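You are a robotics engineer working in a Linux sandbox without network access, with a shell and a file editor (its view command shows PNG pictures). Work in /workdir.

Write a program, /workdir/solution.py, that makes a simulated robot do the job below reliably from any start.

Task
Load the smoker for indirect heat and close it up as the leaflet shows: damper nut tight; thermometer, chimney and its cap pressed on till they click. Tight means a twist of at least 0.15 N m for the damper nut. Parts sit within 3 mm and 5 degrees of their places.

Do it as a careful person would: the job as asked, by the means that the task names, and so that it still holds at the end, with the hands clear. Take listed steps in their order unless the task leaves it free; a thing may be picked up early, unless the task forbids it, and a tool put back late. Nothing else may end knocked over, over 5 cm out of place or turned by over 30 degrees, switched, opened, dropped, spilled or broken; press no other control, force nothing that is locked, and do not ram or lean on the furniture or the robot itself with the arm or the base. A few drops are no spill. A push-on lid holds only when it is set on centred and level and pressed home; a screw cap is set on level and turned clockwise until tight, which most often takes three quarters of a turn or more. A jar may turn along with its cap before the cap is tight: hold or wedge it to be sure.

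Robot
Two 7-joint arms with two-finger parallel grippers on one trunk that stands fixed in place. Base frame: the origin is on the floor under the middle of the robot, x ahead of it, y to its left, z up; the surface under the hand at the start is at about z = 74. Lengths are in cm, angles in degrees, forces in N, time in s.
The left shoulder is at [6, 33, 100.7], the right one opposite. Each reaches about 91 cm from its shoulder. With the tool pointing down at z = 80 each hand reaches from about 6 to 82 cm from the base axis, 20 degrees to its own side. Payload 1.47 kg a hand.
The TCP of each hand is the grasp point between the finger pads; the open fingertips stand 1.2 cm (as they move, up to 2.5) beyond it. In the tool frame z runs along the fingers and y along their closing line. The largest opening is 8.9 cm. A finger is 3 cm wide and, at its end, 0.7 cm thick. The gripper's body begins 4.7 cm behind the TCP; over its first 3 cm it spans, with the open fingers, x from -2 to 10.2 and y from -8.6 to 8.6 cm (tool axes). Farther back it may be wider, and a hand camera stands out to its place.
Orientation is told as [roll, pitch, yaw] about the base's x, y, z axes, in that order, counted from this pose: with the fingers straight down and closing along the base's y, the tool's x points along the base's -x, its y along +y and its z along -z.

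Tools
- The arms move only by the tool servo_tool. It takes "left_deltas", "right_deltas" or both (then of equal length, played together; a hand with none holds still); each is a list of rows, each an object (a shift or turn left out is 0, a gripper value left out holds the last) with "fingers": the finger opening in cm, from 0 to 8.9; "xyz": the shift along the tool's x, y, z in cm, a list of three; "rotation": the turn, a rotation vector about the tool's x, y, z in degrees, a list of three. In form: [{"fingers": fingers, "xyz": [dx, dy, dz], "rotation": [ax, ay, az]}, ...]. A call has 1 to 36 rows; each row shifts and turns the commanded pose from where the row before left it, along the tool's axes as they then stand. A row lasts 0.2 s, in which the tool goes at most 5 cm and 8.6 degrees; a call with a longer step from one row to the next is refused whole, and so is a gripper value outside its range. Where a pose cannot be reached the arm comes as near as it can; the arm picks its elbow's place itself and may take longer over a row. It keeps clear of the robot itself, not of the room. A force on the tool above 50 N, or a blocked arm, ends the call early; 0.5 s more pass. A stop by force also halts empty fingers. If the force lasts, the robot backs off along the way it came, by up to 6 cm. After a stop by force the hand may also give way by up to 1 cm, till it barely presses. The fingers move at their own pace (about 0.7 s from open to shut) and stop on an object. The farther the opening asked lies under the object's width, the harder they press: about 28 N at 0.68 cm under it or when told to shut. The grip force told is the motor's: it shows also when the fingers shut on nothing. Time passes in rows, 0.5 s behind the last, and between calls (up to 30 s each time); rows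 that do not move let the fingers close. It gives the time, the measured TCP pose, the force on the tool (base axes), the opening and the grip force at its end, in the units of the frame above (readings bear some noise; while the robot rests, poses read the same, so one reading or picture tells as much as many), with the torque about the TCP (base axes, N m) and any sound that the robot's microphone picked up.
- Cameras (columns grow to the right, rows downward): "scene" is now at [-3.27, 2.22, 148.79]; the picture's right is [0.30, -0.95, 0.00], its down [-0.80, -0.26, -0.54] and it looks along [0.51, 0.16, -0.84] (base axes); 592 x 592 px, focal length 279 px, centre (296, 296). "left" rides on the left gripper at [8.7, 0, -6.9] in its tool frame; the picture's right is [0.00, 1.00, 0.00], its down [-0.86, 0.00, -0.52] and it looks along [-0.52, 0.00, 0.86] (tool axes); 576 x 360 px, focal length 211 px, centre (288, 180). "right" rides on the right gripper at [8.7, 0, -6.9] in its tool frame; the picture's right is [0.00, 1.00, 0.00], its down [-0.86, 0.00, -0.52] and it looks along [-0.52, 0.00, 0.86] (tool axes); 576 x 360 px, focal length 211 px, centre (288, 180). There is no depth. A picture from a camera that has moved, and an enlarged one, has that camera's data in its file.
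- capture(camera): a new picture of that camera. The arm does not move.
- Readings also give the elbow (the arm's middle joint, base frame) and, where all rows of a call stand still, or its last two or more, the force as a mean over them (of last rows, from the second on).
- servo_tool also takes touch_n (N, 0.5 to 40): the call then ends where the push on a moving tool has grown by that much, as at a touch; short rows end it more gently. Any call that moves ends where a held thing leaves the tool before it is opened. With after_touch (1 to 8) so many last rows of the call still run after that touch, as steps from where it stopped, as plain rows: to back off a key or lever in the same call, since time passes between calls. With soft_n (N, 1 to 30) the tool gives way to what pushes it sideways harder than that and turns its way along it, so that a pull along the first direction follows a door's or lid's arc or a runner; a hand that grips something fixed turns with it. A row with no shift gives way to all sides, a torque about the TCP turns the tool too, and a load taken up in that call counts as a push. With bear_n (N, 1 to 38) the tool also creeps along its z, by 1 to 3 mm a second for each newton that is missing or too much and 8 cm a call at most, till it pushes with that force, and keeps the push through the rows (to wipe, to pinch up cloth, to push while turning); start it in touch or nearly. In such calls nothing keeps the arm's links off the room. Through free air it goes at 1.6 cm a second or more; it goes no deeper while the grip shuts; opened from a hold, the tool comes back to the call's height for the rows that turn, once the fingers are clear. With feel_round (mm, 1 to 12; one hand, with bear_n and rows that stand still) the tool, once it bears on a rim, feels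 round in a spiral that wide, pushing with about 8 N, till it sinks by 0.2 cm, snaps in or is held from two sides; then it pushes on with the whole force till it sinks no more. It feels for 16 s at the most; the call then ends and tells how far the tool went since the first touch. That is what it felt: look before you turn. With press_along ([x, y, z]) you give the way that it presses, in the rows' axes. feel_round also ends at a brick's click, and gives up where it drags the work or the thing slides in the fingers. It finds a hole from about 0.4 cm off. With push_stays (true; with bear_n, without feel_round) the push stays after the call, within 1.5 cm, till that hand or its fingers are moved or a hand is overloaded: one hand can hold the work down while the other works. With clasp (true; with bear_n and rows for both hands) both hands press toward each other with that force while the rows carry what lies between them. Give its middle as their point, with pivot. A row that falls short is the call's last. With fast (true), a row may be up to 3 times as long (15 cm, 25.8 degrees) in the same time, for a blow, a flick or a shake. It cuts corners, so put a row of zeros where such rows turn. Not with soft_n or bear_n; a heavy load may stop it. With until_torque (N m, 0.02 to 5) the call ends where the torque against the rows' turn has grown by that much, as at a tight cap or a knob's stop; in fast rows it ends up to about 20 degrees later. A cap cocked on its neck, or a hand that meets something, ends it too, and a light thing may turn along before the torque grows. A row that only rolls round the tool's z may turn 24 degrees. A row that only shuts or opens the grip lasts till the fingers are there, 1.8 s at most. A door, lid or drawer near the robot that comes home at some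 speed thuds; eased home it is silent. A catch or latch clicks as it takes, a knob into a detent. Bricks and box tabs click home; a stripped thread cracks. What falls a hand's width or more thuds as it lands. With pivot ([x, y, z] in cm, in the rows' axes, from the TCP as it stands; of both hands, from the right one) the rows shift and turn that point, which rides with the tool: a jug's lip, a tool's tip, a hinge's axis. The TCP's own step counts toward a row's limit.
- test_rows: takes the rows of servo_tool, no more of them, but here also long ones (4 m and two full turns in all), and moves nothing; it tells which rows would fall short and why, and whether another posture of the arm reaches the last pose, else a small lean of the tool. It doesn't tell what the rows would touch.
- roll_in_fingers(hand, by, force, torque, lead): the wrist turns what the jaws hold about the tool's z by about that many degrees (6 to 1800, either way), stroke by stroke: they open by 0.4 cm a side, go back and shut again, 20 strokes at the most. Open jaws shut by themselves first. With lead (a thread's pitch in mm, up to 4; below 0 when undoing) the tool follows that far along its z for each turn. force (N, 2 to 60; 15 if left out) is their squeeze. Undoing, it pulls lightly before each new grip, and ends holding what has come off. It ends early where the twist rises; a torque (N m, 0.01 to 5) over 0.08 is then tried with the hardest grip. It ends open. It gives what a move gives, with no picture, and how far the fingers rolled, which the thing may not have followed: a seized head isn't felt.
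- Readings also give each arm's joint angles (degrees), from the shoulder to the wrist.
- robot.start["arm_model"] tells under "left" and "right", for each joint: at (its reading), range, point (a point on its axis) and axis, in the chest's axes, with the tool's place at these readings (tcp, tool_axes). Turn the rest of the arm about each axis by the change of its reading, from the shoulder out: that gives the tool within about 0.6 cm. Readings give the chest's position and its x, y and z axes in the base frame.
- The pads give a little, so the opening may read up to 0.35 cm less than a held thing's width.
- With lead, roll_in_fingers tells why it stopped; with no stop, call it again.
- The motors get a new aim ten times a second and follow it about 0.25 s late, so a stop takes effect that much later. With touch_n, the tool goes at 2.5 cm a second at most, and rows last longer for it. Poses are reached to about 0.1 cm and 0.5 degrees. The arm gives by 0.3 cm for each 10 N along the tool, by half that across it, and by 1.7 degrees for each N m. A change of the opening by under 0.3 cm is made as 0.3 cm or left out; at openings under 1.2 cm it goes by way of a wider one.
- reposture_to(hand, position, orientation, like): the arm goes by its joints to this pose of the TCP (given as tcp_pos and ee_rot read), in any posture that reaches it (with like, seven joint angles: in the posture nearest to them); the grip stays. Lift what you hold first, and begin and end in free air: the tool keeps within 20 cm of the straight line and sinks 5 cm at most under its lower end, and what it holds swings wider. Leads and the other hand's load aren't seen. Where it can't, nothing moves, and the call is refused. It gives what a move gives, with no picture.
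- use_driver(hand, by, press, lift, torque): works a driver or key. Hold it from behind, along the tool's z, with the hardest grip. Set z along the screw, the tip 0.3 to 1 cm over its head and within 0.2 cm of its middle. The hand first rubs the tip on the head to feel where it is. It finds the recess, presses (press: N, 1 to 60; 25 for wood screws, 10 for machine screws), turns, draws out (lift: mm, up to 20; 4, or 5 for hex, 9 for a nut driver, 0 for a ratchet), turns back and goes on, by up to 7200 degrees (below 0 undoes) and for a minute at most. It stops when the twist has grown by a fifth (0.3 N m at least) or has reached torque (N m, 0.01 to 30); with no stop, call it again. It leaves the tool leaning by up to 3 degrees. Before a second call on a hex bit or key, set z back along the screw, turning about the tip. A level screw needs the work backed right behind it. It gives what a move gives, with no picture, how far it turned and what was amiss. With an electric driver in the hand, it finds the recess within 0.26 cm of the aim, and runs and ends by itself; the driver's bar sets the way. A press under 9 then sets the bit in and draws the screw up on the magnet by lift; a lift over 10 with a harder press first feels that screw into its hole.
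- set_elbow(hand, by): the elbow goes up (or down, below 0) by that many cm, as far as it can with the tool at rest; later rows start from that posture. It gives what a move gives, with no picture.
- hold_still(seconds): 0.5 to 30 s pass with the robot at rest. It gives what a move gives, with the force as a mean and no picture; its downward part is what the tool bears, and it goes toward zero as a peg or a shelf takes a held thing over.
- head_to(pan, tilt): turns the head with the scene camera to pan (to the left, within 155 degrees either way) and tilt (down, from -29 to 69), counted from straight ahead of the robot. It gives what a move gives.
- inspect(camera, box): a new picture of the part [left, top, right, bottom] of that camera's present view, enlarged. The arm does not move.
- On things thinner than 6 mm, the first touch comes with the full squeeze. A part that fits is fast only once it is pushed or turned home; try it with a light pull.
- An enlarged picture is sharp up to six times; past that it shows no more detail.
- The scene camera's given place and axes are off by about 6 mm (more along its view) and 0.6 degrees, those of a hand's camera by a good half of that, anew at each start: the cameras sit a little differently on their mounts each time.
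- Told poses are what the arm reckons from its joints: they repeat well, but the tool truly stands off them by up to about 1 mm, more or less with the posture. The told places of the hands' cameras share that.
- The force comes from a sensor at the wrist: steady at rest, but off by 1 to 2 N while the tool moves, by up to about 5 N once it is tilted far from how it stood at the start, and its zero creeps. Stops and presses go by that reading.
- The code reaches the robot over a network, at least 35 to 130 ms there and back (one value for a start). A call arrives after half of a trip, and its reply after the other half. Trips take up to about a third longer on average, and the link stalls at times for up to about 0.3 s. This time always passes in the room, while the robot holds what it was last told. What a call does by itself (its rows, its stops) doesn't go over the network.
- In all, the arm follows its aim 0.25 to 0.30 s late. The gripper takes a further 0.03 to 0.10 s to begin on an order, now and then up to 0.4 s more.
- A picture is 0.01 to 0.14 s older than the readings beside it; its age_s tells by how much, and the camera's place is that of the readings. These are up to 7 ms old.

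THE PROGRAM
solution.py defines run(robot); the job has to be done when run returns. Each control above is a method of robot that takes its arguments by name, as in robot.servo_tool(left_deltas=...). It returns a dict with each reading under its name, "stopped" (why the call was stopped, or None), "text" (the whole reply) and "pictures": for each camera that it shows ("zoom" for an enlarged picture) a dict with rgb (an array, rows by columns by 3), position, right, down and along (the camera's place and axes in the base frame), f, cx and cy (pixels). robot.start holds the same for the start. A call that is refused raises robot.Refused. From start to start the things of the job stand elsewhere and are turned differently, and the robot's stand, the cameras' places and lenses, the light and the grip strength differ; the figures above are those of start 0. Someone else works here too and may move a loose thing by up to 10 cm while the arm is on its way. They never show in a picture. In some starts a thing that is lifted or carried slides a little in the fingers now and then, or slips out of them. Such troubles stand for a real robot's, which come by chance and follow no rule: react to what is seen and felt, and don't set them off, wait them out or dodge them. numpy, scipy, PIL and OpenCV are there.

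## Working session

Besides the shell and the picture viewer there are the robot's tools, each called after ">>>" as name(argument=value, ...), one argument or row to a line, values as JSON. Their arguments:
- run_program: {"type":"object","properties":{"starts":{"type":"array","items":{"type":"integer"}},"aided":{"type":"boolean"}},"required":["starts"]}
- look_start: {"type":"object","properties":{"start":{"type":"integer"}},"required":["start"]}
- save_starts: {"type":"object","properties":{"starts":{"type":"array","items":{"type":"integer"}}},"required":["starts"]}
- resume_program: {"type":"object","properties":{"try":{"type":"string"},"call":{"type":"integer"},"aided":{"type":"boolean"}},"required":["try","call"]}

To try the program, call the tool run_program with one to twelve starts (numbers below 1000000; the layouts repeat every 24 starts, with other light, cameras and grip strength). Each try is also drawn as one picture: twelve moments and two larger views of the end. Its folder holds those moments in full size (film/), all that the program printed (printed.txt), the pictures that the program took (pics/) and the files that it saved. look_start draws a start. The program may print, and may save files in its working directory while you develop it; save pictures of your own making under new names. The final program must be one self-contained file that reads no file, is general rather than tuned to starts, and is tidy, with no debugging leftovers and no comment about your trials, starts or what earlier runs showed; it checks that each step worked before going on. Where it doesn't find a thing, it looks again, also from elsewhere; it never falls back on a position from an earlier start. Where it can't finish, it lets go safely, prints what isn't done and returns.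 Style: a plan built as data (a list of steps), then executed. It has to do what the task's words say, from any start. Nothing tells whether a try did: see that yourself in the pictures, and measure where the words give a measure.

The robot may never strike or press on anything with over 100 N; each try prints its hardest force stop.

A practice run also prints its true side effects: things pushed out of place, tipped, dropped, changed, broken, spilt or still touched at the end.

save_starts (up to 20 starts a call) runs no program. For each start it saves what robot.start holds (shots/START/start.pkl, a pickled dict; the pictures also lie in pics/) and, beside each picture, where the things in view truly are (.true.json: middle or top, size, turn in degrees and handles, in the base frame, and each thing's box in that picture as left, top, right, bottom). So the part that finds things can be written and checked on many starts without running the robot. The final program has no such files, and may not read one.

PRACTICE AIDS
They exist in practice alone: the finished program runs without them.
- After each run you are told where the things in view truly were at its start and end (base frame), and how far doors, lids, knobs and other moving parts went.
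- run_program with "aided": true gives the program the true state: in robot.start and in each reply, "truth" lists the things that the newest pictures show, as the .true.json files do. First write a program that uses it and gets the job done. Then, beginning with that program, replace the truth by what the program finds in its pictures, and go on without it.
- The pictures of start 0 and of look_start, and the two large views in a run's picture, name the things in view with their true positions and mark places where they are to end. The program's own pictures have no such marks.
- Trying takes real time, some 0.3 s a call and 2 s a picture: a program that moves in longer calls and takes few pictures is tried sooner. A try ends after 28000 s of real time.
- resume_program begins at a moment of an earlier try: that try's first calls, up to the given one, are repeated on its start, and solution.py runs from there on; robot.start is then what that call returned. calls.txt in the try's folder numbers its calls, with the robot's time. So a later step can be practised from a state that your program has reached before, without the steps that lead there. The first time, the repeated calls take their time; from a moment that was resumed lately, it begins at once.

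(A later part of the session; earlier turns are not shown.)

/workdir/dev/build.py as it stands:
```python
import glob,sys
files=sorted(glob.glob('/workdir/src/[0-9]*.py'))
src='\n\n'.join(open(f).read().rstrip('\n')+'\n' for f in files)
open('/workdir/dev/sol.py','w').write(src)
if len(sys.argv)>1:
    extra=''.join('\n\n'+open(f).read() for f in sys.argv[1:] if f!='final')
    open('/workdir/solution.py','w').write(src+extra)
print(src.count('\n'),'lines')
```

```bash
cd /workdir; cat src/60_job*
```

```text
# --------------------------------------------------------------------------------------------- job

class Step(NamedTuple):
    part: Kind
    onto: Kind
    place: tuple                  # of the part's origin, in the frame of what it goes onto
    seat: Callable                # how it is brought home
    entry: float = 0              # the height over its place at which it has to fit in
    max_tilt: float = 35          # of the tool while it does that
    detour: tuple = (0, 0)        # how far aside it comes down to that height
    peek: float = 0               # how far aside a big part waits while the camera looks past it


SEEN = 0.3                        # the least support of a thing that is where it is taken to be
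IN_HAND, SLID = (0.3, 0.08, 0.3, 2, 6, 2), (1, 0.2, 1, 4, 25, 4)
IN_PLACE = (0.4, 0.4, 0.001, 0.01, 0.01, 4)
NUDGES = [(0, 0), (0, 0.13), (0, -0.13), (0, 0.27), (0, -0.27), (0.2, 0), (-0.2, 0),
          *product((0.25, -0.25), (0.2, -0.2)), (0, 0.42), (0, -0.42)]
SEARCH_ORDER = [[FIREBOX, LID], [BASKET, PAN, GRATE, BOARD, MEAT, STICK], [BAFFLE],
                [BRIQUETTE, CUP, DAMPER, NUT, THERMOMETER, PIPE, CAP]]


class Job:
    def __init__(self, robot, plan):
        readings = dict(robot.start)
        self.arms = [Arm(robot, name, readings) for name in HANDS]
        self.wanted = [FIREBOX, BOARD] + [step.part for step in plan]
        self.bench, self.things = None, []
        self.placed = {}          # the thing that each finished step has put in its place

    # Getting about.

    @property
    def standing(self):
        return [thing for thing in self.things if all(thing is not arm.load for arm in self.arms)]

    def relief(self):
        return Relief(self.standing, self.bench, (55, 10), 90, 0.5)

    def load_points(self, arm):
        return apply(arm.load_pose, arm.load.kind.shape.surface) if arm.load else None

    def go(self, arm, pose, opening=None):
        """Takes an arm to a pose, round and over everything known, once the other arm is out of the way."""
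        if pose is not PARKED[arm.name]:
            self.make_way(arm)
        poses = route(arm, self.relief(), arm.pose, pose, max(arm.opening, opening or 0), self.load_points(arm))
        if poses is None or not arm.can_follow(poses):
            raise Setback(f"no way for the {arm.name} arm")
        arm.move(*poses, opening=opening)

    def make_way(self, arm):
        for other in self.arms:
            if other is not arm:
                self.park(other)

    def parked(self, arm):
        return gap(arm.pose, PARKED[arm.name])[0] < 3

    def park(self, arm):
        if not self.parked(arm):
            self.go(arm, PARKED[arm.name])
            arm.unwind()

    def hover_over(self, arm, pose, height):
        """The highest pose, up to a height over the given one, that suits the arm."""
        poses = np.array([raised(pose, h) for h in np.arange(height, 3.9, -1)] + [raised(pose, 4)])
        fine = (arm.strain(poses) < 1.05) & ~self.relief().cramped(poses, HAND_POINTS, 1.6)
        return poses[np.argmax(fine) if fine.any() else -1]

    # Looking.

    def survey(self, aside=0.0):
        """Looks down on the whole bench and finds whatever is not known yet."""
        views = []
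        for arm, spots in zip(self.arms, ((22, 50), (-28, -2))):
            views += self.overhead(arm, [(41 + aside, y + aside, 95 * arm.side) for y in spots])
        if not self.bench:
            for arm in self.arms:
                arm.camera.learn_from_fingers([view for view in views if view.camera is arm.camera])
            self.bench = find_bench(views)
            self.things.append(self.bench)
        x, y = self.bench.pose[:2, 3]
        for arm, spots in zip(self.arms[::-1], ((-14, -38), (36, 10))):
            views += self.overhead(arm, [(x + 13 - aside, y + spot + aside, 180) for spot in spots])
        fit([self.bench], views)
        self.take_stock(views, (x - 36, y - 60), (x + 34, y + 60))
        fit([t for t in self.standing if t.kind in (FIREBOX, LID, BASKET, PAN, STICK) and not t.base],
            views, self.things, calibrate=True)

    def overhead(self, arm, spots):
        views = []
        for x, y, heading in spots:
            pose = looking_at(np.array([x, y, TABLE]), 39, heading, 90)
            if self.bench:
                self.go(arm, pose, 8.9)
            else:
                arm.move(*sweep_poses(arm, arm.pose, pose), opening=8.9)
            views += [arm.look(), arm.look(block(-20, 20, -20, 20, 0, 0) * 0.9 + (x, y, TABLE))]
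        return views

    def take_stock(self, views, low, high, floors=()):
        """Forgets loose things that the views no longer show, and searches them for the missing ones."""
        for thing in self.standing:
            if thing is not self.bench and not thing.base:
                near = best_views(views, thing.middle, 4)
                if sum(span.sum() for _, _, span in visible_edges(thing, near, self.things).values()) > 8 * thing.kind.shape.radius:
                    if not self.refit(thing, near):
                        self.things.remove(thing)
        for kinds, least in product(SEARCH_ORDER, (0.55, 0.43, 0.33)):
            missing = [kind for kind in self.missing() if kind in kinds]
            if missing:
                boards = [(t, TABLE + 0.8) for t in self.things if t.kind is BOARD and BRIQUETTE in kinds]
                self.things += search(missing, views, self.things, low, high, [(self.bench, TABLE), *boards, *floors], least)

    def missing(self):
        kinds = list(self.wanted)
        for thing in self.things:
            if thing.kind in kinds:
                kinds.remove(thing.kind)
        return kinds

    def refit(self, thing, views, spread=ON_TABLE, reach=0.7):
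        """Fits a thing anew, and with it all that rests on it. Tells whether it was there."""
        trial = Thing(thing.kind, thing.pose)
        fit([trial], views, [other for other in self.things if other is not thing], spread, reach)
        thing.support = trial.support
        if trial.support > SEEN:
            self.relocate(thing, trial.pose)
        return trial.support > SEEN

    def relocate(self, thing, pose):
        for other in self.things:
            if other.base is thing:
                self.relocate(other, pose @ inverse(thing.pose) @ other.pose)
        thing.pose = pose

    def look_round(self, point, radius, count, arms=None):
        """Views of what lies within a radius of a point, from as many different sides as asked."""
        relief, views = self.relief(), []
        poses = np.array([looking_at(point, max(22, 1.8 * radius) + farther, heading, elevation) for farther, heading, elevation
                          in product((0, 8), range(0, 360, 20), (90, 75, 60, 48))])
        eyes, targets = (poses @ CAMERA_MOUNT)[:, :3, 3], point + block(-1.5, 1.5, -1.5, 1.5, 0.5, 0.5)
        screens = [thing for thing in self.standing if length(thing.middle - point) > 2]
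        costs = np.array([4 * hidden_by(screens, targets, eye).mean() for eye in eyes])
        costs[(relief.hand_lift(poses, 8.9, 2) > -2) | relief.cramped(poses, HAND_POINTS, 3)] = np.inf
        costs += length(eyes - point) / 20 + (tilt_of(poses @ DOWN) / 60) ** 2
        for _ in range(count + 3):
            choices = []
            for arm in arms or self.arms:
                strain = arm.strain(poses)
                effort = (length(poses[:, :3, 3] - arm.pose[:3, 3]) / 60
                          + np.abs(arm.heading(poses)[0] - arm.heading(arm.pose)[0]) / 200)
                total = np.where(strain < 0.9, costs + strain + effort, np.inf)
                choices.append((total.min(), total.argmin(), arm))
            cost, index, arm = min(choices, key=lambda choice: choice[0])
            if len(views) == count or not np.isfinite(cost):
                break
            costs += 3 * np.clip(1 - angle_between(eyes - point, eyes[index] - point) / 40, 0, 1)
            try:
                self.go(arm, poses[index], None if arm.load else 8.9)
            except Lost:
                raise
            except Setback:
                continue
            views.append(arm.look(point + radius * np.vstack([np.eye(3), -np.eye(3)])))
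        return views

    def heights_at(self, point):
        """The level surfaces under a point, as (the thing each belongs to, height)."""
        return [(self.bench, TABLE)] + [(thing, thing.pose[2, 3] + FLOORS[thing.kind]) for thing in self.standing
                                        if thing.kind in FLOORS and lies_over(point, thing)]

    def examine(self, thing):
        """Finds out from close by just how a small thing lies."""
        views = self.look_round(thing.middle, thing.kind.shape.radius + 3, 3)
        others = [other for other in self.things if other is not thing]
        pose_freely(thing, views, others, [height for _, height in self.heights_at(thing.middle)])
        if thing.support < SEEN:
            self.find_again(thing)
            raise Setback(f"the {thing.kind.name} is not where it was")

    def find_again(self, thing):
        """Searches round the place of a thing that is no longer there, and forgets it if that fails."""
        near = thing.middle
        self.things.remove(thing)
        floors = [(other, other.pose[2, 3] + FLOORS[other.kind]) for other in self.standing
                  if other.kind in FLOORS and other.kind is not BOARD and length((other.middle - near)[:2]) < 25]
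        radius = 13 + thing.kind.shape.radius
        views = self.look_round(np.array([*near[:2], TABLE + 3]), radius, 3)
        self.take_stock(views, near[:2] - radius - 8, near[:2] + radius + 8, floors)

    def loose(self, kind):
        """The things of a kind that no step has placed yet, looked for afresh if none is known."""
        for aside in (None, 4, -4):
            if aside:
                self.survey(aside)
            found = [thing for thing in self.things if thing.kind is kind and thing not in self.placed.values()]
            if found:
                return found
        raise Setback(f"no {kind.name} to be seen")

    # Planning.

    def options(self, parts, goals, max_tilt):
        found = [transfer for part in parts for transfer in transfers(self.arms, part, goals, self.things, self.bench, max_tilt)]
        return sorted(found, key=lambda transfer: transfer.cost + 0.3 * self.parked(transfer.arm))

    def choose(self, parts, goals, max_tilt):
        """The best transfer of one of the parts to one of the goals that an arm can follow, or None."""
        relief, refused = self.relief(), []
        for transfer in self.options(parts, goals, max_tilt):
            arm, part = transfer.arm, transfer.part
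            pick, place = part.pose @ transfer.grip, transfer.goal @ transfer.carry
            if len(refused) == 15 or any(arm is other and max(gap(pick, a)[1], gap(place, b)[1]) < 18 for other, a, b in refused):
                continue
            self.make_way(arm)
            above_pick, above_place = self.hover_over(arm, pick, 7), self.hover_over(arm, place, 7)
            there = route(arm, relief, arm.pose, above_pick, transfer.opening)
            onward = route(arm, relief, above_pick, above_place, transfer.hold.width,
                           apply(inverse(transfer.carry), part.kind.shape.surface))
            if there and onward and arm.can_follow([*there, pick]) and arm.can_follow([*there, *onward, place]):
                return transfer
            refused.append((arm, pick, place))
        return None

    def free_spots(self, part):
        """Free places on the bench that lie well apart, those in easy reach of both arms first."""
        relief = Relief([t for t in self.standing if t is not part], self.bench, (55, 10), 90, 0.5)
        spots = np.array([self.bench.pose @ frame(x, y) for x, y in product(range(-30, 18, 2), range(-46, 47, 2))])
        radius = length((part.kind.shape.corners - part.kind.shape.middle)[:, :2]).max()
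        inside = np.all(np.abs((inverse(self.bench.pose) @ spots)[:, :2, 3]) < (32.8 - radius - 2, 49 - radius - 2), axis=1)
        room = np.vstack([circle(r, 0.1, sides=32) for r in np.arange(0.5, radius + 2)])
        spots = spots[inside & (relief.lift(spots, room, 1) <= 0)]
        costs = length(spots[:, :2, 3] - (40, 0)) + 3 * relief.lift(spots, circle(radius + 5, 0), 2)
        chosen = []
        for spot in spots[np.argsort(costs)]:
            if all(gap(spot, other)[0] > 9 for other in chosen):
                chosen.append(spot)
        return chosen

    def staging(self, part, goal, max_tilt):
        """A transfer that sets a part down where and how it can be gripped for its goal, or at least elsewhere."""
        spots, resting = self.free_spots(part)[:6], []
        for spot, rest in product(spots, part.kind.rests):
            yaws = (0,) if part.kind.fold == 0 and not tilt_of(rest) else range(0, 360 // (part.kind.fold or 1), 45)
            resting.append([spot @ frame(yaw=yaw) @ rest for yaw in yaws])
        others = [thing for thing in self.things if thing is not part]
        for poses in resting:
            if self.options([part], poses, 70):
                trials = [Thing(part.kind, pose) for pose in poses]
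                useful = [t.pose for t in trials if transfers(self.arms, t, [goal], [*others, t], self.bench, max_tilt)]
                transfer = useful and self.choose([part], useful, 70)
                if transfer:
                    return transfer
        raise Setback(f"no way to grip the {part.kind.name}")

    # Handling.

    def look_at(self, arm, thing):
        return arm.look(apply(thing.pose, thing.kind.shape.middle + 1.4 * (thing.kind.shape.hull - thing.kind.shape.middle)))

    def pick(self, transfer):
        arm, part, hold = transfer.arm, transfer.part, transfer.hold
        planned = part.pose
        self.go(arm, self.hover_over(arm, planned @ transfer.grip, 7), transfer.opening)
        for height in (2.5, 0):
            if not self.refit(part, [self.look_at(arm, part)], reach=0.6):
                self.find_again(part)
                raise Setback(f"the {part.kind.name} is not where it was")
            if part.kind.fold == 0:
                part.pose = nearest_turn(part.kind, part.pose, planned)
            target = raised(part.pose @ transfer.grip, height)
            arm.align(raised(target, arm.pose[2, 3] - target[2, 3]))
            if arm.feel_to(target, 4) > 0.3:
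                arm.move(raised(arm.pose, 5), step=2)
                raise Setback(f"the fingers met something on their way to the {part.kind.name}")
        arm.align(target)
        arm.set_fingers(hold.width - hold.squeeze)
        if not arm.grips() or abs(arm.opening - hold.width) > 0.4:
            arm.set_fingers(transfer.opening)
            arm.move(raised(arm.pose, 6), step=2)
            self.find_again(part)
            raise Setback(f"the fingers did not close on the {part.kind.name} as they should")
        arm.load, part.base = part, None
        arm.load_pose = arm.load_seen = inverse(transfer.carry)
        if np.allclose(transfer.grip, transfer.carry):
            slack = (inverse(arm.pose) @ part.pose - arm.load_pose)[:3, 3]
            arm.load_pose = arm.load_seen = frame(slack[0], 0, slack[2]) @ arm.load_pose
            arm.load_seen = self.fit_load(arm, self.look_at(arm, part))[0]
        arm.move(raised(arm.pose, 1), step=0.5)
        arm.move(raised(arm.pose, 3), step=1.5)
        self.check_load(arm, self.look_at(arm, part))

    def fit_load(self, arm, view):
        """The pose in the tool frame that a view gives the part in the fingers, and whether it showed at all."""
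        others = [thing for thing in self.things if thing is not arm.load]
        for spread, reach in ((IN_HAND, 0.6), (SLID, 1.8)):
            trial = Thing(arm.load.kind, view.tool @ arm.load_seen)
            fit([trial], [view], others, spread, reach, view.tool[:3, :3])
            if trial.support > SEEN:
                return nearest_turn(trial.kind, inverse(view.tool) @ trial.pose, arm.load_seen), True
        return arm.load_seen, False

    def check_load(self, arm, view):
        """Finds out whether the part has slid in the fingers, and how far."""
        seen, _ = self.fit_load(arm, view)
        middle = frame(*arm.load.kind.shape.middle)
        distance, angle = gap(arm.load_seen @ middle, seen @ middle)
        if distance > 0.15 or angle > 1 + 4 / arm.load.kind.shape.radius:
            arm.load_pose, arm.load_seen = seen @ inverse(arm.load_seen) @ arm.load_pose, seen
            arm.load.pose = arm.pose @ arm.load_pose

    def bring(self, step, base, transfer):
        """Carries the part in hand to just over its place."""
        arm, landing = transfer.arm, Landing(self, step, base, transfer)
        clear = self.relief().lift(landing.tool(0, step.detour)[None], self.load_points(arm), 1)[0] + 1.5
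        above = self.hover_over(arm, landing.tool(0, step.detour), max(clear, 5))
        self.go(arm, above @ frame(-step.peek))
        landing.sight()
        arm.align(landing.tool(above[2, 3] - landing.tool()[2, 3], step.detour))
        return landing

    def let_go(self, arm):
        part, arm.load = arm.load, None
        arm.set_fingers(release_opening(arm.opening))
        arm.move(raised(arm.pose, 2), step=0.7)
        arm.move(self.hover_over(arm, arm.pose, 6), step=2)
        return part

    def set_aside(self, transfer):
        """Sets the part in hand down on the bench, at the transfer's goal."""
        set_down(self.bring(Step(transfer.part.kind, BENCH, (), set_down), self.bench, transfer))
        part = self.let_go(transfer.arm)
        part.pose = transfer.goal
        self.refit(part, [self.look_at(transfer.arm, part)])

    def offset(self, step, part):
        """How far and by what angle a part is off its place."""
        goal = nearest_turn(part.kind, part.base.pose @ frame(*step.place), part.pose)
        return length(apply(goal, part.kind.shape.middle) - part.middle), gap(goal, part.pose)[1]

    def verify(self, arm, step, part):
        part.pose = nearest_turn(part.kind, part.base.pose @ frame(*step.place), part.pose)
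        seen = self.refit(part, [self.look_at(arm, part)], IN_PLACE, 0.4)
        distance, angle = self.offset(step, part)
        print(f"{part.kind.name}: {10 * distance:.1f} mm and {angle:.1f} degrees off its place")
        return seen

    def attempt(self, step):
        base = next(thing for thing in self.things if thing.kind is step.onto)
        parts, goal = self.loose(step.part), base.pose @ frame(*step.place)
        for _ in range(3):
            if len(step.part.rests) > 1 or step.part is DAMPER:
                self.examine(parts[0])
            transfer = self.choose(parts, [goal], step.max_tilt)
            if transfer:
                break
            transfer = self.staging(parts[0], goal, step.max_tilt)
            self.pick(transfer)
            self.set_aside(transfer)
        else:
            raise Setback(f"no way to bring the {step.part.name} to its place")
        self.pick(transfer)
        step.seat(self.bring(step, base, transfer))
        self.let_go(transfer.arm).base = base
        self.placed[step] = transfer.part
        self.verify(transfer.arm, step, transfer.part)

    def carry_out(self, step):
        for _ in range(4):
            try:
                return self.attempt(step)
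            except Setback as setback:
                print(f"{step.part.name}: {setback}")
                for arm in self.arms:
                    if arm.load:
                        part = self.let_go(arm)
                        self.find_again(part)


class Landing:
    """The last stretch of a carried part's way to its place."""

    def __init__(self, job, step, base, transfer):
        self.job, self.step, self.base, self.transfer = job, step, base, transfer
        self.arm, self.part = transfer.arm, transfer.part
        self.seat = inverse(base.pose) @ transfer.goal

    def tool(self, height=0.0, aside=(0, 0)):
        """The tool's pose when the part is at a height over its place, and aside from it along the base's axes."""
        goal = self.base.pose @ frame(*aside[:2]) @ self.seat
        if self.part.kind.fold == 0:
            goal = nearest_turn(self.part.kind, goal, self.base.pose @ self.seat @ self.transfer.carry @ self.arm.load_pose)
        return raised(goal @ inverse(self.arm.load_pose), self.transfer.drop + height)

    @property
    def height(self):
        """How high the part is over its place."""
        return self.arm.pose[2, 3] - self.tool()[2, 3]

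    def sight(self):
        """Looks at the part in hand and at what it goes onto, in one view."""
        job, part = self.job, self.part
        near = np.vstack([apply(part.pose, part.kind.shape.hull), part.middle + block(-6, 6, -6, 6, -5, -5)])
        view = self.arm.look(near if part.kind.small else None)
        job.check_load(self.arm, view)
        chain = [] if self.base is job.bench else [self.base]
        while chain and chain[0].base:
            chain.insert(0, chain[0].base)
        if chain and not any([job.refit(thing, [view], IN_PLACE, 0.4) for thing in chain]):
            raise Setback(f"the {self.base.kind.name} is not where it was")

    def lower(self, height, aside=(0, 0), step=0.16):
        """Lowers the part to a height over its place, or till it touches. Tells whether it got there."""
        self.arm.align(self.tool(self.height, aside))
        if self.height > height:
            self.arm.feel_to(self.tool(height, aside), 3, step)
        return self.height < max(height, 0) + 0.25

    def approach(self, height):
        """Comes down to a height from which the camera has a last, close look."""
        if self.height > height + 1 and self.lower(height, self.step.detour, 0.4) and not self.step.peek:
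            self.sight()


def nearest_turn(kind, pose, like):
    """Of the poses in which a part looks the same as in the given one, the nearest to another."""
    if kind.fold:
        turns = pose @ kind.symmetries
    else:
        turns = np.array([pose @ flip @ frame(yaw=yaw_of(inverse(pose @ flip) @ like)) for flip in kind.flips])
    return turns[np.argmax(np.einsum("nij,ij->n", turns[:, :3, :3], like[:3, :3]))]


def set_down(landing):
    """Lowers the part till it rests, shifting it a little where it catches on an edge."""
    landing.approach(landing.step.entry + 0.6)
    for nudge in NUDGES:
        if landing.lower(0 if landing.transfer.drop else -0.3, nudge):
            return
        landing.arm.move(raised(landing.arm.pose, 0.5), step=0.5)
        landing.job.check_load(landing.arm, landing.job.look_at(landing.arm, landing.part))
    raise Setback(f"the {landing.part.kind.name} does not go down")


def slip_on(landing):
    """Lowers the part onto a pin or into a hole, feeling round for the way where it catches."""
    landing.approach(landing.step.entry + 0.8)
    for _ in range(3):
        if landing.lower(-0.3):
            return
        landing.arm.bear_down(6, feel=4)
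        if landing.height < landing.step.entry - 0.3:
            landing.arm.feel_to(raised(landing.arm.pose, -landing.height - 0.3), 3, 0.16)
            if landing.height < 0.25:
                return
        landing.arm.move(landing.tool(landing.step.entry + 0.8), step=0.5)
        landing.sight()
    raise Setback(f"the {landing.part.kind.name} does not go down")


def thread_on(landing):
    raise NotImplementedError


def press_on(landing):
    raise NotImplementedError


PARKED = {name: frame(26, 52 * side, 110, 100 * side) @ DOWN for name, side in HANDS.items()}
FLOORS = {BOARD: 0.8, FIREBOX: 3, LID: 6.2, GRATE: 0.47}

PLAN = [
    Step(BASKET, FIREBOX, (-7.2, 0, 3), set_down, 6.8),
    *(Step(BRIQUETTE, BASKET, (x, y, 0.3), set_down, 1.3)
      for x, y in ((-2.62, 0), (2.62, 0), (-2.62, 5.05), (-2.62, -5.05), (2.62, 5.05), (2.62, -5.05))),
    *(Step(STICK, BASKET, (x, 0, 3.1), set_down) for x in (-2.62, 2.62)),
    Step(PAN, FIREBOX, (7.2, 0, 3), set_down, 6.8),
    Step(BAFFLE, FIREBOX, (0, 0, 3), set_down, 6.8),
    Step(CUP, FIREBOX, (16.3, 0, 4.36), slip_on, 2.3, detour=(0.7, 0)),
    Step(GRATE, FIREBOX, (0, 0, 9.8), set_down, 2.5),
    Step(MEAT, FIREBOX, (7.2, 0, 10.27), set_down),
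    Step(LID, FIREBOX, (0, 0, 11.5), set_down, 0.8, peek=4),
    Step(DAMPER, LID, (-7.5, 0, 6.2), slip_on, 2.1),
    Step(NUT, LID, (-7.5, 0, 7.0), thread_on, 1.3, max_tilt=1),
    Step(THERMOMETER, LID, (6.6, -4.2, 6.2), press_on, 2.0),
    Step(PIPE, LID, (8.8, 4, 6.2), press_on, 1.3, max_tilt=50),
    Step(CAP, LID, (8.8, 4, 6.2 + PIPE_LENGTH - 0.96), press_on, 1.0),
]


def run(robot):
    job = Job(robot, PLAN)
    job.survey()
    for step in PLAN:
        job.carry_out(step)
```

```bash
cd /workdir; cat dev/hook.py dev/e1.py dev/lg.sh dev/p2.sh; cat dev/p2.py dev/p3.py dev/fake.py; ls runs | tail -20
```

```text
# ---- dev hook (never in the final file)
import sys, pickle, time, traceback, os
np.set_printoptions(precision=2,suppress=True,linewidth=200)
NAMES={'smoker firebox':FIREBOX,'charcoal basket':BASKET,'charcoal briquette':BRIQUETTE,'hickory stick':STICK,'heat baffle':BAFFLE,'drip pan':PAN,'cooking grate':GRATE,'peppered brisket piece':MEAT,'smoker lid':LID,'vent damper':DAMPER,'grease cup':CUP,'damper nut':NUT,'lid thermometer':THERMOMETER,'chimney pipe':PIPE,'chimney cap':CAP,'fittings board':BOARD}
class Dev: n=0; v=0; job=None; truth=None; depth=0; t=0
LAST={}
def watch():
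    held=[a.load.kind for a in Dev.job.arms if a.load] if Dev.job else []
    for x in Dev.truth:
        k=NAMES.get(x['name']); c=np.array(x['centre']); old=LAST.setdefault(x['name'],[]); most={BRIQUETTE:6,STICK:2}.get(k,1)
        if not k: continue
        d=[length(c-o) for o in old]
        if k in held: LAST[x['name']]=[]
        elif len(old)<most and min(d,default=9)>1: old.append(c)
        elif d and min(d)>0.35:
            seen=[np.array(y['centre']) for y in Dev.truth if y['name']==x['name']]
            i=min(range(len(old)),key=lambda i:d[i]+99*any(length(old[i]-q)<.35 for q in seen))
            print(f"  TRUTH moved {x['name']} {old[i]} -> {c} tilt {x['tilt']} call {Dev.n}"); old[i]=c
class Spy:
    def __init__(s,r): s._r=r; s.start=r.start; s.Refused=r.Refused
    def __getattr__(s,name):
        f=getattr(s._r,name)
        def g(**k):
            r=f(**k); Dev.n+=1; Dev.t=r.get('time_s',Dev.t)
            if r.get('truth'):
                Dev.truth=r['truth']; watch()
            if name=='test_rows':
                if 'short' in r['text']: print('   test:',r['text'][:260])
            elif name not in('capture','inspect'):
                h=k.get('hand') or ('left' if 'left_deltas' in k else 'right'); rows=k.get(h+'_deltas',[])
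                opt={a:(np.round(b,2).tolist() if a=='press_along' else b) for a,b in k.items() if not a.endswith('deltas') and a not in('hand','press_along')}
                ex=[l for l in r['text'].split('\n') if not l.startswith(('left_','right_','chest','head','time_s','stopped','stops so','truth')) and 'joints allow' not in l]
                st=(r['stopped'] or '').replace('the force on the tool changed by as much as was asked; the commanded pose now lies on the row\'s line, as far along as the tool got','TOUCH').replace('stopped in ','')
                print(f"   c{Dev.n} {Dev.t:.0f}s {h[0]} {name if name!='servo_tool' else len(rows)} {opt or ''} p{r[h+'_tcp_pos']} r{r[h+'_ee_rot']} F{r[h+'_contact_force']} T{r[h+'_ft_torque']} w{r[h+'_grip_width']} g{r[h+'_gripper_force']} J{np.round(r[h+'_joint angles']).astype(int).tolist()} e{r[h+'_elbow'][2]:.0f} {st} {ex or ''}".replace(', ',','))
            return r
        return g
_View=View.__init__
def vinit(s,picture,camera,opening):
    _View(s,picture,camera,opening); Dev.v+=1; s.id=Dev.v
    j=Dev.job; hand=[a.name for a in j.arms if a.camera is camera][0]
    pickle.dump(dict(picture={k:(cv2.imencode('.png',v)[1] if k=='rgb' else v) for k,v in picture.items()},hand=hand,shift=camera.shift,offset=camera.offset,opening=opening,things=[(t.kind.name,t.pose) for t in j.things],truth=Dev.truth,call=Dev.n),open(f'v{Dev.v:03d}.pkl','wb'))
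View.__init__=vinit
def truth_of(t):
    c=[x for x in Dev.truth or [] if NAMES.get(x['name']) is t.kind]
    if not c: return ''
    x=min(c,key=lambda x:length(np.array(x['centre'])-t.middle)); m=t.middle-([0,0,1.25] if t.kind is FIREBOX else 0)
    return f" | truth d{m-np.array(x['centre'])} yaw {x['yaw']} tilt {x['tilt']}"
_fit=fit
def fit(things,views,*a,**k):
    if Dev.depth or len(things)!=1 or not views: return _fit(things,views,*a,**k)
    t=things[0]; m0=t.middle; p0=t.pose; _fit(things,views,*a,**k)
    print(f"  fit v{','.join(str(v.id) for v in views)} {t.kind.name} sup {t.support:.2f} at{t.middle} yaw {yaw_of(t.pose):.1f} tilt {tilt_of(t.pose):.1f} d{t.middle-m0} r{motion_of(t.pose@inverse(p0))[3:].round(1)}{truth_of(t)}")
    with open('fits.pkl','ab') as f: pickle.dump(([v.id for v in views],t.kind.name,p0,t.pose,t.support),f)
def quiet(name,after):
    f=globals()[name]
    def g(*a,**k):
        Dev.depth+=1; t0=time.process_time()
        try: r=f(*a,**k)
        finally: Dev.depth-=1
        after(r,a,time.process_time()-t0); return r
    globals()[name]=g
def tell(t): return f"{t.kind.name} {t.middle} yaw {yaw_of(t.pose):.0f} tilt {tilt_of(t.pose):.0f} sup {t.support:.2f}"
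quiet('search',lambda r,a,dt:print(f'  search {len(a[0])} least {a[-1]} {dt:.1f}s:','; '.join(tell(t) for t in r)))
def pf(r,a,dt):
    print(f'  freely v{[v.id for v in a[1]]} {dt:.1f}s',tell(a[0]),truth_of(a[0]))
    with open('fits.pkl','ab') as f: pickle.dump(([v.id for v in a[1]],a[0].kind.name,a[0].pose,a[0].pose,a[0].support),f)
quiet('pose_freely',pf)
_choose=Job.choose
def choose(s,parts,goals,mt):
    t0=time.process_time(); r=_choose(s,parts,goals,mt); part=r.part if r else parts[0]
    print(f'  choose {time.process_time()-t0:.1f}s',tell(part),r and f"{r.arm.name} cost {r.cost:.2f} open {r.opening:.1f} drop {r.drop:.2f} tilts {tilt_of(part.pose@r.grip@DOWN):.0f}/{tilt_of(r.goal@r.carry@DOWN):.0f} tip{apply(r.grip,[0,0,fingertip(r.hold.width)])} to {r.goal[:3,3]}"); return r
_check=Job.check_load
def check(s,arm,view):
    t=arm.load; m=t.kind.shape.middle; a=apply(arm.load_pose,m); p0=arm.load_pose; Dev.depth+=1
    try: seen=s.fit_load(arm,view); s0=arm.load_seen; _check(s,arm,view)
    finally: Dev.depth-=1
    c=[x for x in Dev.truth or [] if NAMES.get(x['name']) is t.kind]; tr=''
    if c:
        x=min(c,key=lambda x:length(np.array(x['centre'])-t.middle)); tr=f" | true{apply(inverse(view.tool),x['centre'])} tilt {x['tilt']} (est {tilt_of(t.pose):.0f})"
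    print(f"  load v{view.id} {t.kind.name} at{apply(arm.load_pose,m)} seen d{apply(seen[0],m)-apply(s0,m)} r{motion_of(seen[0]@inverse(s0))[3:].round(1)} {'' if seen[1] else 'UNSEEN'} {'SLID' if p0 is not arm.load_pose else ''}{tr}")
Job.check_load=check
Job.choose=choose
_init=Job.__init__
def init(s,*a): _init(s,*a); Dev.job=s
Job.__init__=init
def state(job):
    return dict(things=[(t.kind.name,t.pose,t.support,job.things.index(t.base) if t.base in job.things else None) for t in job.things],cams=[(a.camera.shift,a.camera.offset,a.camera.certainty) for a in job.arms],placed={PLAN.index(s):job.things.index(t) for s,t in job.placed.items() if t in job.things},call=Dev.n,v=Dev.v,start=job.arms[0].robot.start['pictures']['left']['f'],chest=job.arms[0].readings['chest position'])
_carry=Job.carry_out
def carry(s,step):
    i=PLAN.index(step); print(f'== step {i} {step.part.name} call {Dev.n} t {Dev.t} real {time.time()-Dev.t0:.0f}'); pickle.dump(state(s),open(f'state{i}.pkl','wb'))
    return _carry(s,step)
Job.carry_out=carry
def restore(robot,path):
    st=pickle.load(open(path,'rb')); K={k.name:k for k in list(NAMES.values())+[BENCH]}
    s0=pickle.load(open(os.path.dirname(path)+'/start0.pkl','rb')); pickle.dump(s0,open('start0.pkl','wb'))
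    now=robot._r.hold_still(seconds=.5); robot.start={**s0,**{k:v for k,v in now.items() if k!='pictures'}}
    job=Job(robot,PLAN); job.things=[Thing(K[n],p,s) for n,p,s,b in st['things']]
    for t,x in zip(job.things,st['things']): t.base=None if x[3] is None else job.things[x[3]]
    job.bench=job.things[0]; job.placed={PLAN[i]:job.things[j] for i,j in st['placed'].items()}
    for a,c in zip(job.arms,st['cams']): a.camera.shift,a.camera.offset,a.camera.certainty=c
    Dev.n=st['call']+1; return job
_run=run
def run(robot):
    sys.stdout=open('log.txt','w',buffering=1); Dev.t0=time.time(); robot=Spy(robot)
    if 'arm_model' in robot.start: pickle.dump({k:({h:{a:b for a,b in p.items() if a!='rgb'} for h,p in v.items()} if k=='pictures' else v) for k,v in robot.start.items()},open('start0.pkl','wb'))
    try: globals().get('experiment',_run)(robot)
    except Exception: traceback.print_exc(file=sys.stdout)
    print('END calls',Dev.n,'t',Dev.t,'real',round(time.time()-Dev.t0))
def experiment(robot):
    job=Job(robot,PLAN); job.survey()
    for s in PLAN[:16]: job.carry_out(s)
    pickle.dump(state(job),open('state16.pkl','wb'))
# usage: lg.sh RUN FROM TO [width]  (steps by index), hides tiny align moves
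d=$(ls -d /workdir/runs/$1* | tail -1)
awk -v a="$2" -v b="$3" 'BEGIN{on=(a<0)} /^== step/{on=($3>=a && $3<=b)} on' $d/log.txt | sed 's/\["[a-z]* joints allow[^"]*"\]*//; s/ J\[.*\] e[0-9]*//; s/row \([0-9]*\) ([a-z]* hand): /row\1 /' | grep -v '^   c[0-9]* [0-9]*s [lr] 2  p.*g0\.[0-9] *$' | cut -c1-${4:-170}
cd /workdir; python dev/build.py >/dev/null; cd dev; export OMP_NUM_THREADS=1; (python p2.py 0 1 2 3 4 5 > /tmp/a.txt 2>&1 & python p2.py 6 7 8 9 10 11 > /tmp/b.txt 2>&1; wait); cat /tmp/a.txt /tmp/b.txt
"""feasibility of all steps on the 12 known layouts (planner only)"""
from fake import *
import smalltruth
B=pickle.load(open('/workdir/dev/benches.pkl','rb')); K={k.name:k for k in list(NAMES.values())+[BENCH]}
def world(s):
    kn,_=pickle.load(open(f'/workdir/dev/known/known{s}.pkl','rb'))
    T=[Thing(K[n],p) for n,p in kn if K[n] is not PIPE]; x,y,z,yaw=smalltruth.S[s][3]
    T.append(Thing(PIPE,frame(x,y,74,yaw+90)@PIPE.rests[1]))
    if not any(t.kind is CAP for t in T):
        x,y,z,yaw=smalltruth.S[s][4]; T.append(Thing(CAP,frame(x,y,74,yaw)@CAP.rests[1]))
    for t in T: straighten(t)
    return T
if __name__=='__main__':
  for s in map(int,sys.argv[1:]):
    job=Job(Fake(),PLAN); job.things=world(s); job.bench=job.things[0]; out=[]; used=[]; t0=time.time()
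    for step in PLAN:
        base=next(t for t in job.things if t.kind is step.onto); goal=base.pose@frame(*step.place)
        parts=[t for t in job.things if t.kind is step.part and t not in used]
        if not parts: out.append(f'{step.part.name[:6]} MISSING'); continue
        nm=step.part.name.split()[-1][:5]
        for k in range(3):
            x=job.choose(parts,[goal],step.max_tilt)
            if x: break
            try: y=job.staging(parts[0],goal,step.max_tilt)
            except Setback: break
            out.append(f'{nm} STAGE {y.arm.name[0]} c{y.cost:.1f} t{tilt_of(y.part.pose@y.grip@DOWN):.0f}/{tilt_of(y.goal@y.carry@DOWN):.0f}'); y.part.pose=y.goal; straighten(y.part)
        if x:
            part=x.part
            if x.cost>3 and part.kind is not BRIQUETTE or x.drop>1.6: out.append(f'{nm} {x.arm.name[0]} c{x.cost:.1f}'+(f' d{x.drop:.1f}' if x.drop else '')+f' t{tilt_of(part.pose@x.grip@DOWN):.0f}/{tilt_of(x.goal@x.carry@DOWN):.0f}')
        else: part=parts[0]; out.append(f'{step.part.name} NONE {part.middle.round(0)} tilt {tilt_of(part.pose):.0f}')
        job.relocate(part,goal); part.base=base; used.append(part)
    print(s,round(time.time()-t0),'; '.join(out),flush=True)
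"""why infeasible: p3.py layout:step ..."""
from p2 import *
for arg in sys.argv[1:]:
    s,i,*near=map(int,arg.split(':')); job=Job(Fake(),PLAN); job.things=world(s); job.bench=job.things[0]; used=[]
    part=min((t for t in job.things if t.kind is PLAN[i].part),key=lambda t:length(t.middle[:2]-(near or [0,0])))
    for step in PLAN[:i]:
        base=next(t for t in job.things if t.kind is step.onto); p=next(t for t in job.things if t.kind is step.part and t not in used and t is not part)
        job.relocate(p,base.pose@frame(*step.place)); p.base=base; used.append(p)
    step=PLAN[i]; base=next(t for t in job.things if t.kind is step.onto); goal=base.pose@frame(*step.place); kind=part.kind
    box=next(t for t in job.things if t.kind is FIREBOX)
    print(arg,kind.name,part.middle,'yaw',round(yaw_of(part.pose)),'axis',part.pose[:3,2],'in box',apply(inverse(box.pose),part.middle),'box',box.pose[:2,3],round(yaw_of(box.pose)),'shelf x',round(job.bench.pose[0,3]+21.9,1),'y',job.bench.pose[1,3].round(),'goal',goal[:3,3])
    print('   near',[(t.kind.name[:8],(t.middle-part.middle)[:2].round().tolist()) for t in job.things[1:] if t is not part and not t.base and length(t.middle-part.middle)<t.kind.shape.radius+8])
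    others=[t for t in job.things if t is not part]
    around,without=(Relief(g,job.bench,part.middle,32,.1) for g in (job.things,others)); there=Relief(others,job.bench,goal[:3,3],32,.1)
    for h,hold in enumerate(kind.holds):
        cl,ca,_=grips_of(kind,h)
        for nm,P,rel,w,mt in(('pick',part.pose@(kind.symmetries[None]@cl[:,None]).reshape(-1,4,4),around,hold.width+.7,70),('place',goal@(kind.symmetries[None]@ca[:,None]).reshape(-1,4,4),there,release_opening(hold.width),step.max_tilt)):
            P=P[tilt_of(P@DOWN)<=mt]; lift=np.min([rel.hand_lift(P,x,.1) for x in((w,w+1.1) if nm=='pick' else (w,))],axis=0); cr=rel.cramped(P,HAND_POINTS,1)|rel.cramped(raised(P,4),HAND_POINTS,1); cr0=rel.cramped(P,HAND_POINTS,.4)|rel.cramped(raised(P,2),HAND_POINTS,.4)
            st=np.array([a.strain(P) for a in job.arms]); ok=(lift<=0)
            f=lambda m:st[:,m].min(1).round(2) if m.any() else None
            print('  ',nm,len(P),'clear',ok.sum(),f(ok),'+shelf',(ok&~cr).sum(),f(ok&~cr),'tight shelf',f(ok&~cr0),'best lift reachable',lift[(st.min(0)<1)&~cr].min(initial=99).round(2))
"""offline planner harness: kinematic fake robot, no vision"""
import sys,pickle,time,json
sys.path.insert(0,'/workdir/dev')
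import sol
from sol import *
from off import NAMES,truth,tool_of
np.set_printoptions(precision=2,suppress=True,linewidth=160)
S0=pickle.load(open('/workdir/runs/016_start24/start0.pkl','rb'))
class Fake:
    class Refused(Exception): pass
    def __init__(s): s.start=dict(S0); s.P={h:PARKED[h].copy() for h in HANDS}; s.w={h:8.9 for h in HANDS}; s.start.update(s.read()); s.rows=0
    def read(s):
        r={'stopped':None,'text':''}
        for h,P in s.P.items():
            r[h+'_tcp_pos']=P[:3,3].tolist(); r[h+'_ee_rot']=Rotation.from_matrix((P@DOWN)[:3,:3]).as_euler('xyz',degrees=True).tolist(); r[h+'_grip_width']=s.w[h]; r[h+'_gripper_force']=10; r[h+'_elbow']=[0,0,125]; r[h+'_joint angles']=[0]*7
        return r
    def servo_tool(s,**k):
        for h in HANDS:
            for row in k.get(h+'_deltas',[]):
                s.rows+=1
                s.P[h]=s.P[h]@twist(np.r_[row.get('xyz',[0,0,0]),row.get('rotation',[0,0,0])]); s.w[h]=row.get('fingers',s.w[h])
        return s.read()
    def test_rows(s,**k): return {}
    def reposture_to(s,**k): return s.read()
def restore(path):
    st=pickle.load(open(path,'rb')); K={k.name:k for k in list(NAMES.values())+[BENCH]}
    job=Job(Fake(),PLAN); job.things=[Thing(K[n],p,s) for n,p,s,b in st['things']]
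    for t,x in zip(job.things,st['things']): t.base=None if x[3] is None else job.things[x[3]]
    job.bench=job.things[0]; job.placed={PLAN[i]:job.things[j] for i,j in st['placed'].items()}
    return job
008_start0
009_start0
010_start0
011_start0
012_start0
013_start24
014_start24
015_start0
015_start1
015_start10
015_start11
015_start2
015_start3
015_start4
015_start5
015_start6
015_start7
015_start8
015_start9
016_start24
```

```bash
cd /workdir; python dev/build.py dev/hook.py dev/e1.py; python -c "import solution"
```

```text
1767 lines
```

>>> run_program(
  starts=[24,26,33,29],
  aided=true,
)

```text
start 24: the program ran to its end; ended at 1641 s after 1187 calls; force stops 1, the hardest at 50 N; side effects: none; picture: runs/017_start24/film.png
truly, at the start (base frame, cm): smoker firebox middle [50.5, 10.6, 80.1], turned -90.0 degrees; charcoal basket middle [30.1, 60.4, 77.0], turned -84.0 degrees; charcoal briquette middle [36.4, 35.7, 75.4], turned -76.0 degrees; charcoal briquette middle [29.2, 33.8, 75.4], turned 15.0 degrees; charcoal briquette middle [26.5, 27.4, 75.4], turned 84.0 degrees; charcoal briquette middle [68.2, 41.5, 75.4], turned -95.0 degrees; charcoal briquette middle [36.8, 28.1, 75.4], turned -90.0 degrees; charcoal briquette middle [36.6, 18.4, 75.4], turned -114.0 degrees; hickory stick middle [29.8, 8.1, 75.2], turned 1.0 degrees; hickory stick middle [36.8, 8.7, 75.2], turned 4.0 degrees; heat baffle middle [36.2, -7.3, 77.2], turned 4.0 degrees; drip pan middle [32.9, -25.1, 76.1], turned -1.0 degrees; cooking grate middle [49.3, -21.7, 75.9], turned -89.0 degrees; peppered brisket piece middle [29.0, -7.7, 76.0], turned 11.0 degrees; smoker lid middle [52.3, 44.8, 79.2], turned -94.0 degrees; vent damper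 middle [75.8, -7.5, 74.4], turned -65.0 degrees
truly, at the end (base frame, cm): smoker firebox middle [50.1, 9.1, 80.1], turned -83.0 degrees; charcoal basket middle [49.3, 19.3, 79.9], turned -84.0 degrees; charcoal briquette middle [49.1, 22.0, 78.7], turned -175.0 degrees; charcoal briquette middle [54.2, 22.5, 78.7], turned 6.0 degrees; hickory stick middle [49.8, 17.7, 81.3], turned 89.0 degrees; hickory stick middle [48.8, 23.4, 81.3], turned 97.0 degrees; heat baffle middle [49.4, 14.2, 81.0], turned -82.0 degrees; drip pan middle [51.5, 4.5, 79.0], turned 97.0 degrees; cooking grate middle [48.7, 6.3, 89.2], turned -41.0 degrees; peppered brisket piece middle [50.5, 2.9, 79.3], turned 86.0 degrees; smoker lid middle [54.7, 35.2, 84.9], turned -108.0 degrees; vent damper middle [75.8, -7.5, 74.4], turned -65.0 degrees; grease cup middle [51.7, -4.7, 80.4], turned -2.0 degrees; lid thermometer middle [67.3, -22.8, 75.5], turned -116.0 degrees; chimney pipe middle [75.8, 44.2, 75.9], turned 53.0 degrees; chimney cap middle [65.3, -10.9, 76.6], turned 73.0 degrees

start 26: the program ran to its end; ended at 815 s after 677 calls; force stops 0; side effects: none; picture: runs/017_start26/film.png
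truly, at the start (base frame, cm): smoker firebox middle [57.1, 16.5, 80.1], turned -93.0 degrees; charcoal basket middle [33.5, 60.9, 77.0], turned 6.0 degrees; charcoal briquette middle [34.2, 41.5, 75.4], turned -85.0 degrees; charcoal briquette middle [41.3, 33.2, 75.4], turned -97.0 degrees; charcoal briquette middle [35.0, 25.0, 75.4], turned -12.0 degrees; charcoal briquette middle [41.6, 47.7, 75.4], turned -95.0 degrees; charcoal briquette middle [41.3, 40.7, 75.4], turned -136.0 degrees; charcoal briquette middle [41.4, 19.6, 75.4], turned -93.0 degrees; hickory stick middle [32.5, 16.3, 75.2], turned -9.0 degrees; hickory stick middle [43.5, 8.8, 75.2], turned 6.0 degrees; heat baffle middle [37.7, -7.2, 77.2], turned 83.0 degrees; drip pan middle [37.4, -20.0, 76.1], turned 1.0 degrees; cooking grate middle [56.1, -15.9, 75.9], turned -91.0 degrees; peppered brisket piece middle [36.1, 3.7, 76.0], turned -8.0 degrees; smoker lid middle [57.9, 49.8, 79.2], turned -91.0 degrees; vent damper middle [76.3, 7.7, 74.4], turned -162.0 degrees
truly, at the end (base frame, cm): smoker firebox middle [57.1, 16.5, 80.1], turned -93.0 degrees; smoker lid middle [57.1, 18.8, 90.7], turned -93.0 degrees; grease cup middle [56.4, 2.7, 80.4], turned 117.0 degrees; lid thermometer middle [73.7, -13.7, 75.5], turned 123.0 degrees; chimney pipe middle [88.0, 48.2, 75.9], turned -116.0 degrees; chimney cap middle [81.2, -27.2, 75.8], turned 130.0 degrees

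start 33: the program ran to its end; ended at 2861 s after 1959 calls; force stops 1, the hardest at 50 N; side effects: none; picture: runs/017_start33/film.png
truly, at the start (base frame, cm): smoker firebox middle [55.5, 10.6, 80.1], turned -90.0 degrees; charcoal basket middle [36.8, 45.8, 77.0], turned -94.0 degrees; charcoal briquette middle [35.8, 35.6, 75.4], turned -87.0 degrees; charcoal briquette middle [35.4, 29.1, 75.4], turned -94.0 degrees; charcoal briquette middle [35.2, 22.0, 75.4], turned -65.0 degrees; charcoal briquette middle [42.1, 35.5, 75.4], turned -92.0 degrees; charcoal briquette middle [42.0, 29.0, 75.4], turned 175.0 degrees; charcoal briquette middle [42.0, 20.0, 75.4], turned -93.0 degrees; hickory stick middle [35.3, 11.5, 75.2], turned -8.0 degrees; hickory stick middle [41.6, 11.5, 75.2], turned -2.0 degrees; heat baffle middle [39.0, -3.1, 77.2], turned 7.0 degrees; drip pan middle [37.5, -27.1, 76.1], turned 6.0 degrees; cooking grate middle [55.1, -21.3, 75.9], turned -85.0 degrees; peppered brisket piece middle [30.5, -4.5, 76.0], turned -162.0 degrees; smoker lid middle [56.8, 44.2, 79.2], turned -95.0 degrees; vent damper middle [79.6, -4.9, 74.4], turned -112.0 degrees
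truly, at the end (base frame, cm): smoker firebox middle [55.5, 10.6, 80.1], turned -90.0 degrees; charcoal basket middle [55.5, 20.2, 79.9], turned -90.0 degrees; charcoal briquette middle [60.8, 17.5, 78.7], turned -91.0 degrees; charcoal briquette middle [55.6, 22.9, 78.7], turned -90.0 degrees; charcoal briquette middle [55.5, 17.6, 78.7], turned -90.0 degrees; charcoal briquette middle [52.4, 15.5, 87.4], turned -132.0 degrees; hickory stick middle [55.9, 17.7, 81.3], turned 89.0 degrees; hickory stick middle [56.2, 18.3, 83.7], turned 84.0 degrees; heat baffle middle [55.5, 13.0, 80.1], turned 90.0 degrees; drip pan middle [56.0, 5.9, 79.0], turned 90.0 degrees; cooking grate middle [55.5, 12.7, 87.0], turned -90.0 degrees; peppered brisket piece middle [55.6, 5.6, 87.3], turned -89.0 degrees; smoker lid middle [54.3, 38.5, 85.4], turned -88.0 degrees; vent damper middle [79.6, -4.9, 74.4], turned -112.0 degrees; grease cup middle [55.4, -3.3, 80.4], turned 144.0 degrees; damper nut middle [72.2, 9.8, 74.8], turned -34.0 degrees

start 29: the program ran to its end; ended at 2156 s after 1455 calls; force stops 0; side effects: none; picture: runs/017_start29/film.png
truly, at the start (base frame, cm): smoker firebox middle [50.5, 10.6, 80.1], turned -90.0 degrees; charcoal basket middle [30.8, 50.4, 77.0], turned 2.0 degrees; charcoal briquette middle [28.0, 36.3, 75.4], turned -81.0 degrees; charcoal briquette middle [29.8, 28.8, 75.4], turned 138.0 degrees; charcoal briquette middle [29.6, 19.4, 75.4], turned -98.0 degrees; charcoal briquette middle [34.7, 36.0, 75.4], turned -169.0 degrees; charcoal briquette middle [37.2, 29.3, 75.4], turned -90.0 degrees; hickory stick middle [29.5, 10.7, 75.2], turned 14.0 degrees; hickory stick middle [35.5, 17.5, 75.2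], turned -10.0 degrees; heat baffle middle [37.4, -4.9, 77.2], turned 1.0 degrees; drip pan middle [31.7, -25.7, 76.1], turned 1.0 degrees; cooking grate middle [49.5, -22.0, 75.9], turned -92.0 degrees; peppered brisket piece middle [29.5, -8.6, 76.0], turned 13.0 degrees; smoker lid middle [51.6, 45.9, 79.2], turned -91.0 degrees; vent damper middle [73.4, 15.6, 74.4], turned 111.0 degrees; grease cup middle [68.6, 38.7, 76.2], turned -6.0 degrees
truly, at the end (base frame, cm): smoker firebox middle [50.5, 10.6, 80.1], turned -90.0 degrees; charcoal basket middle [50.5, 20.2, 79.9], turned -90.0 degrees; charcoal briquette middle [50.6, 17.5, 78.7], turned -180.0 degrees; charcoal briquette middle [55.4, 17.7, 78.7], turned 92.0 degrees; charcoal briquette middle [50.6, 23.0, 78.7], turned -179.0 degrees; charcoal briquette middle [55.4, 22.8, 78.7], turned 4.0 degrees; charcoal briquette middle [45.7, 17.6, 78.7], turned -179.0 degrees; hickory stick middle [50.6, 22.9, 81.3], turned 90.0 degrees; hickory stick middle [50.5, 17.9, 81.3], turned 90.0 degrees; heat baffle middle [50.5, 13.0, 80.1], turned -90.0 degrees; drip pan middle [50.3, 6.2, 79.0], turned 89.0 degrees; cooking grate middle [48.9, 12.8, 86.7], turned -90.0 degrees; peppered brisket piece middle [50.5, 5.8, 87.0], turned 88.0 degrees; smoker lid middle [49.1, 40.5, 85.0], turned -91.0 degrees; vent damper middle [73.4, 15.6, 74.4], turned 111.0 degrees; grease cup middle [50.5, -3.4, 80.4], turned -10.0 degrees
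```

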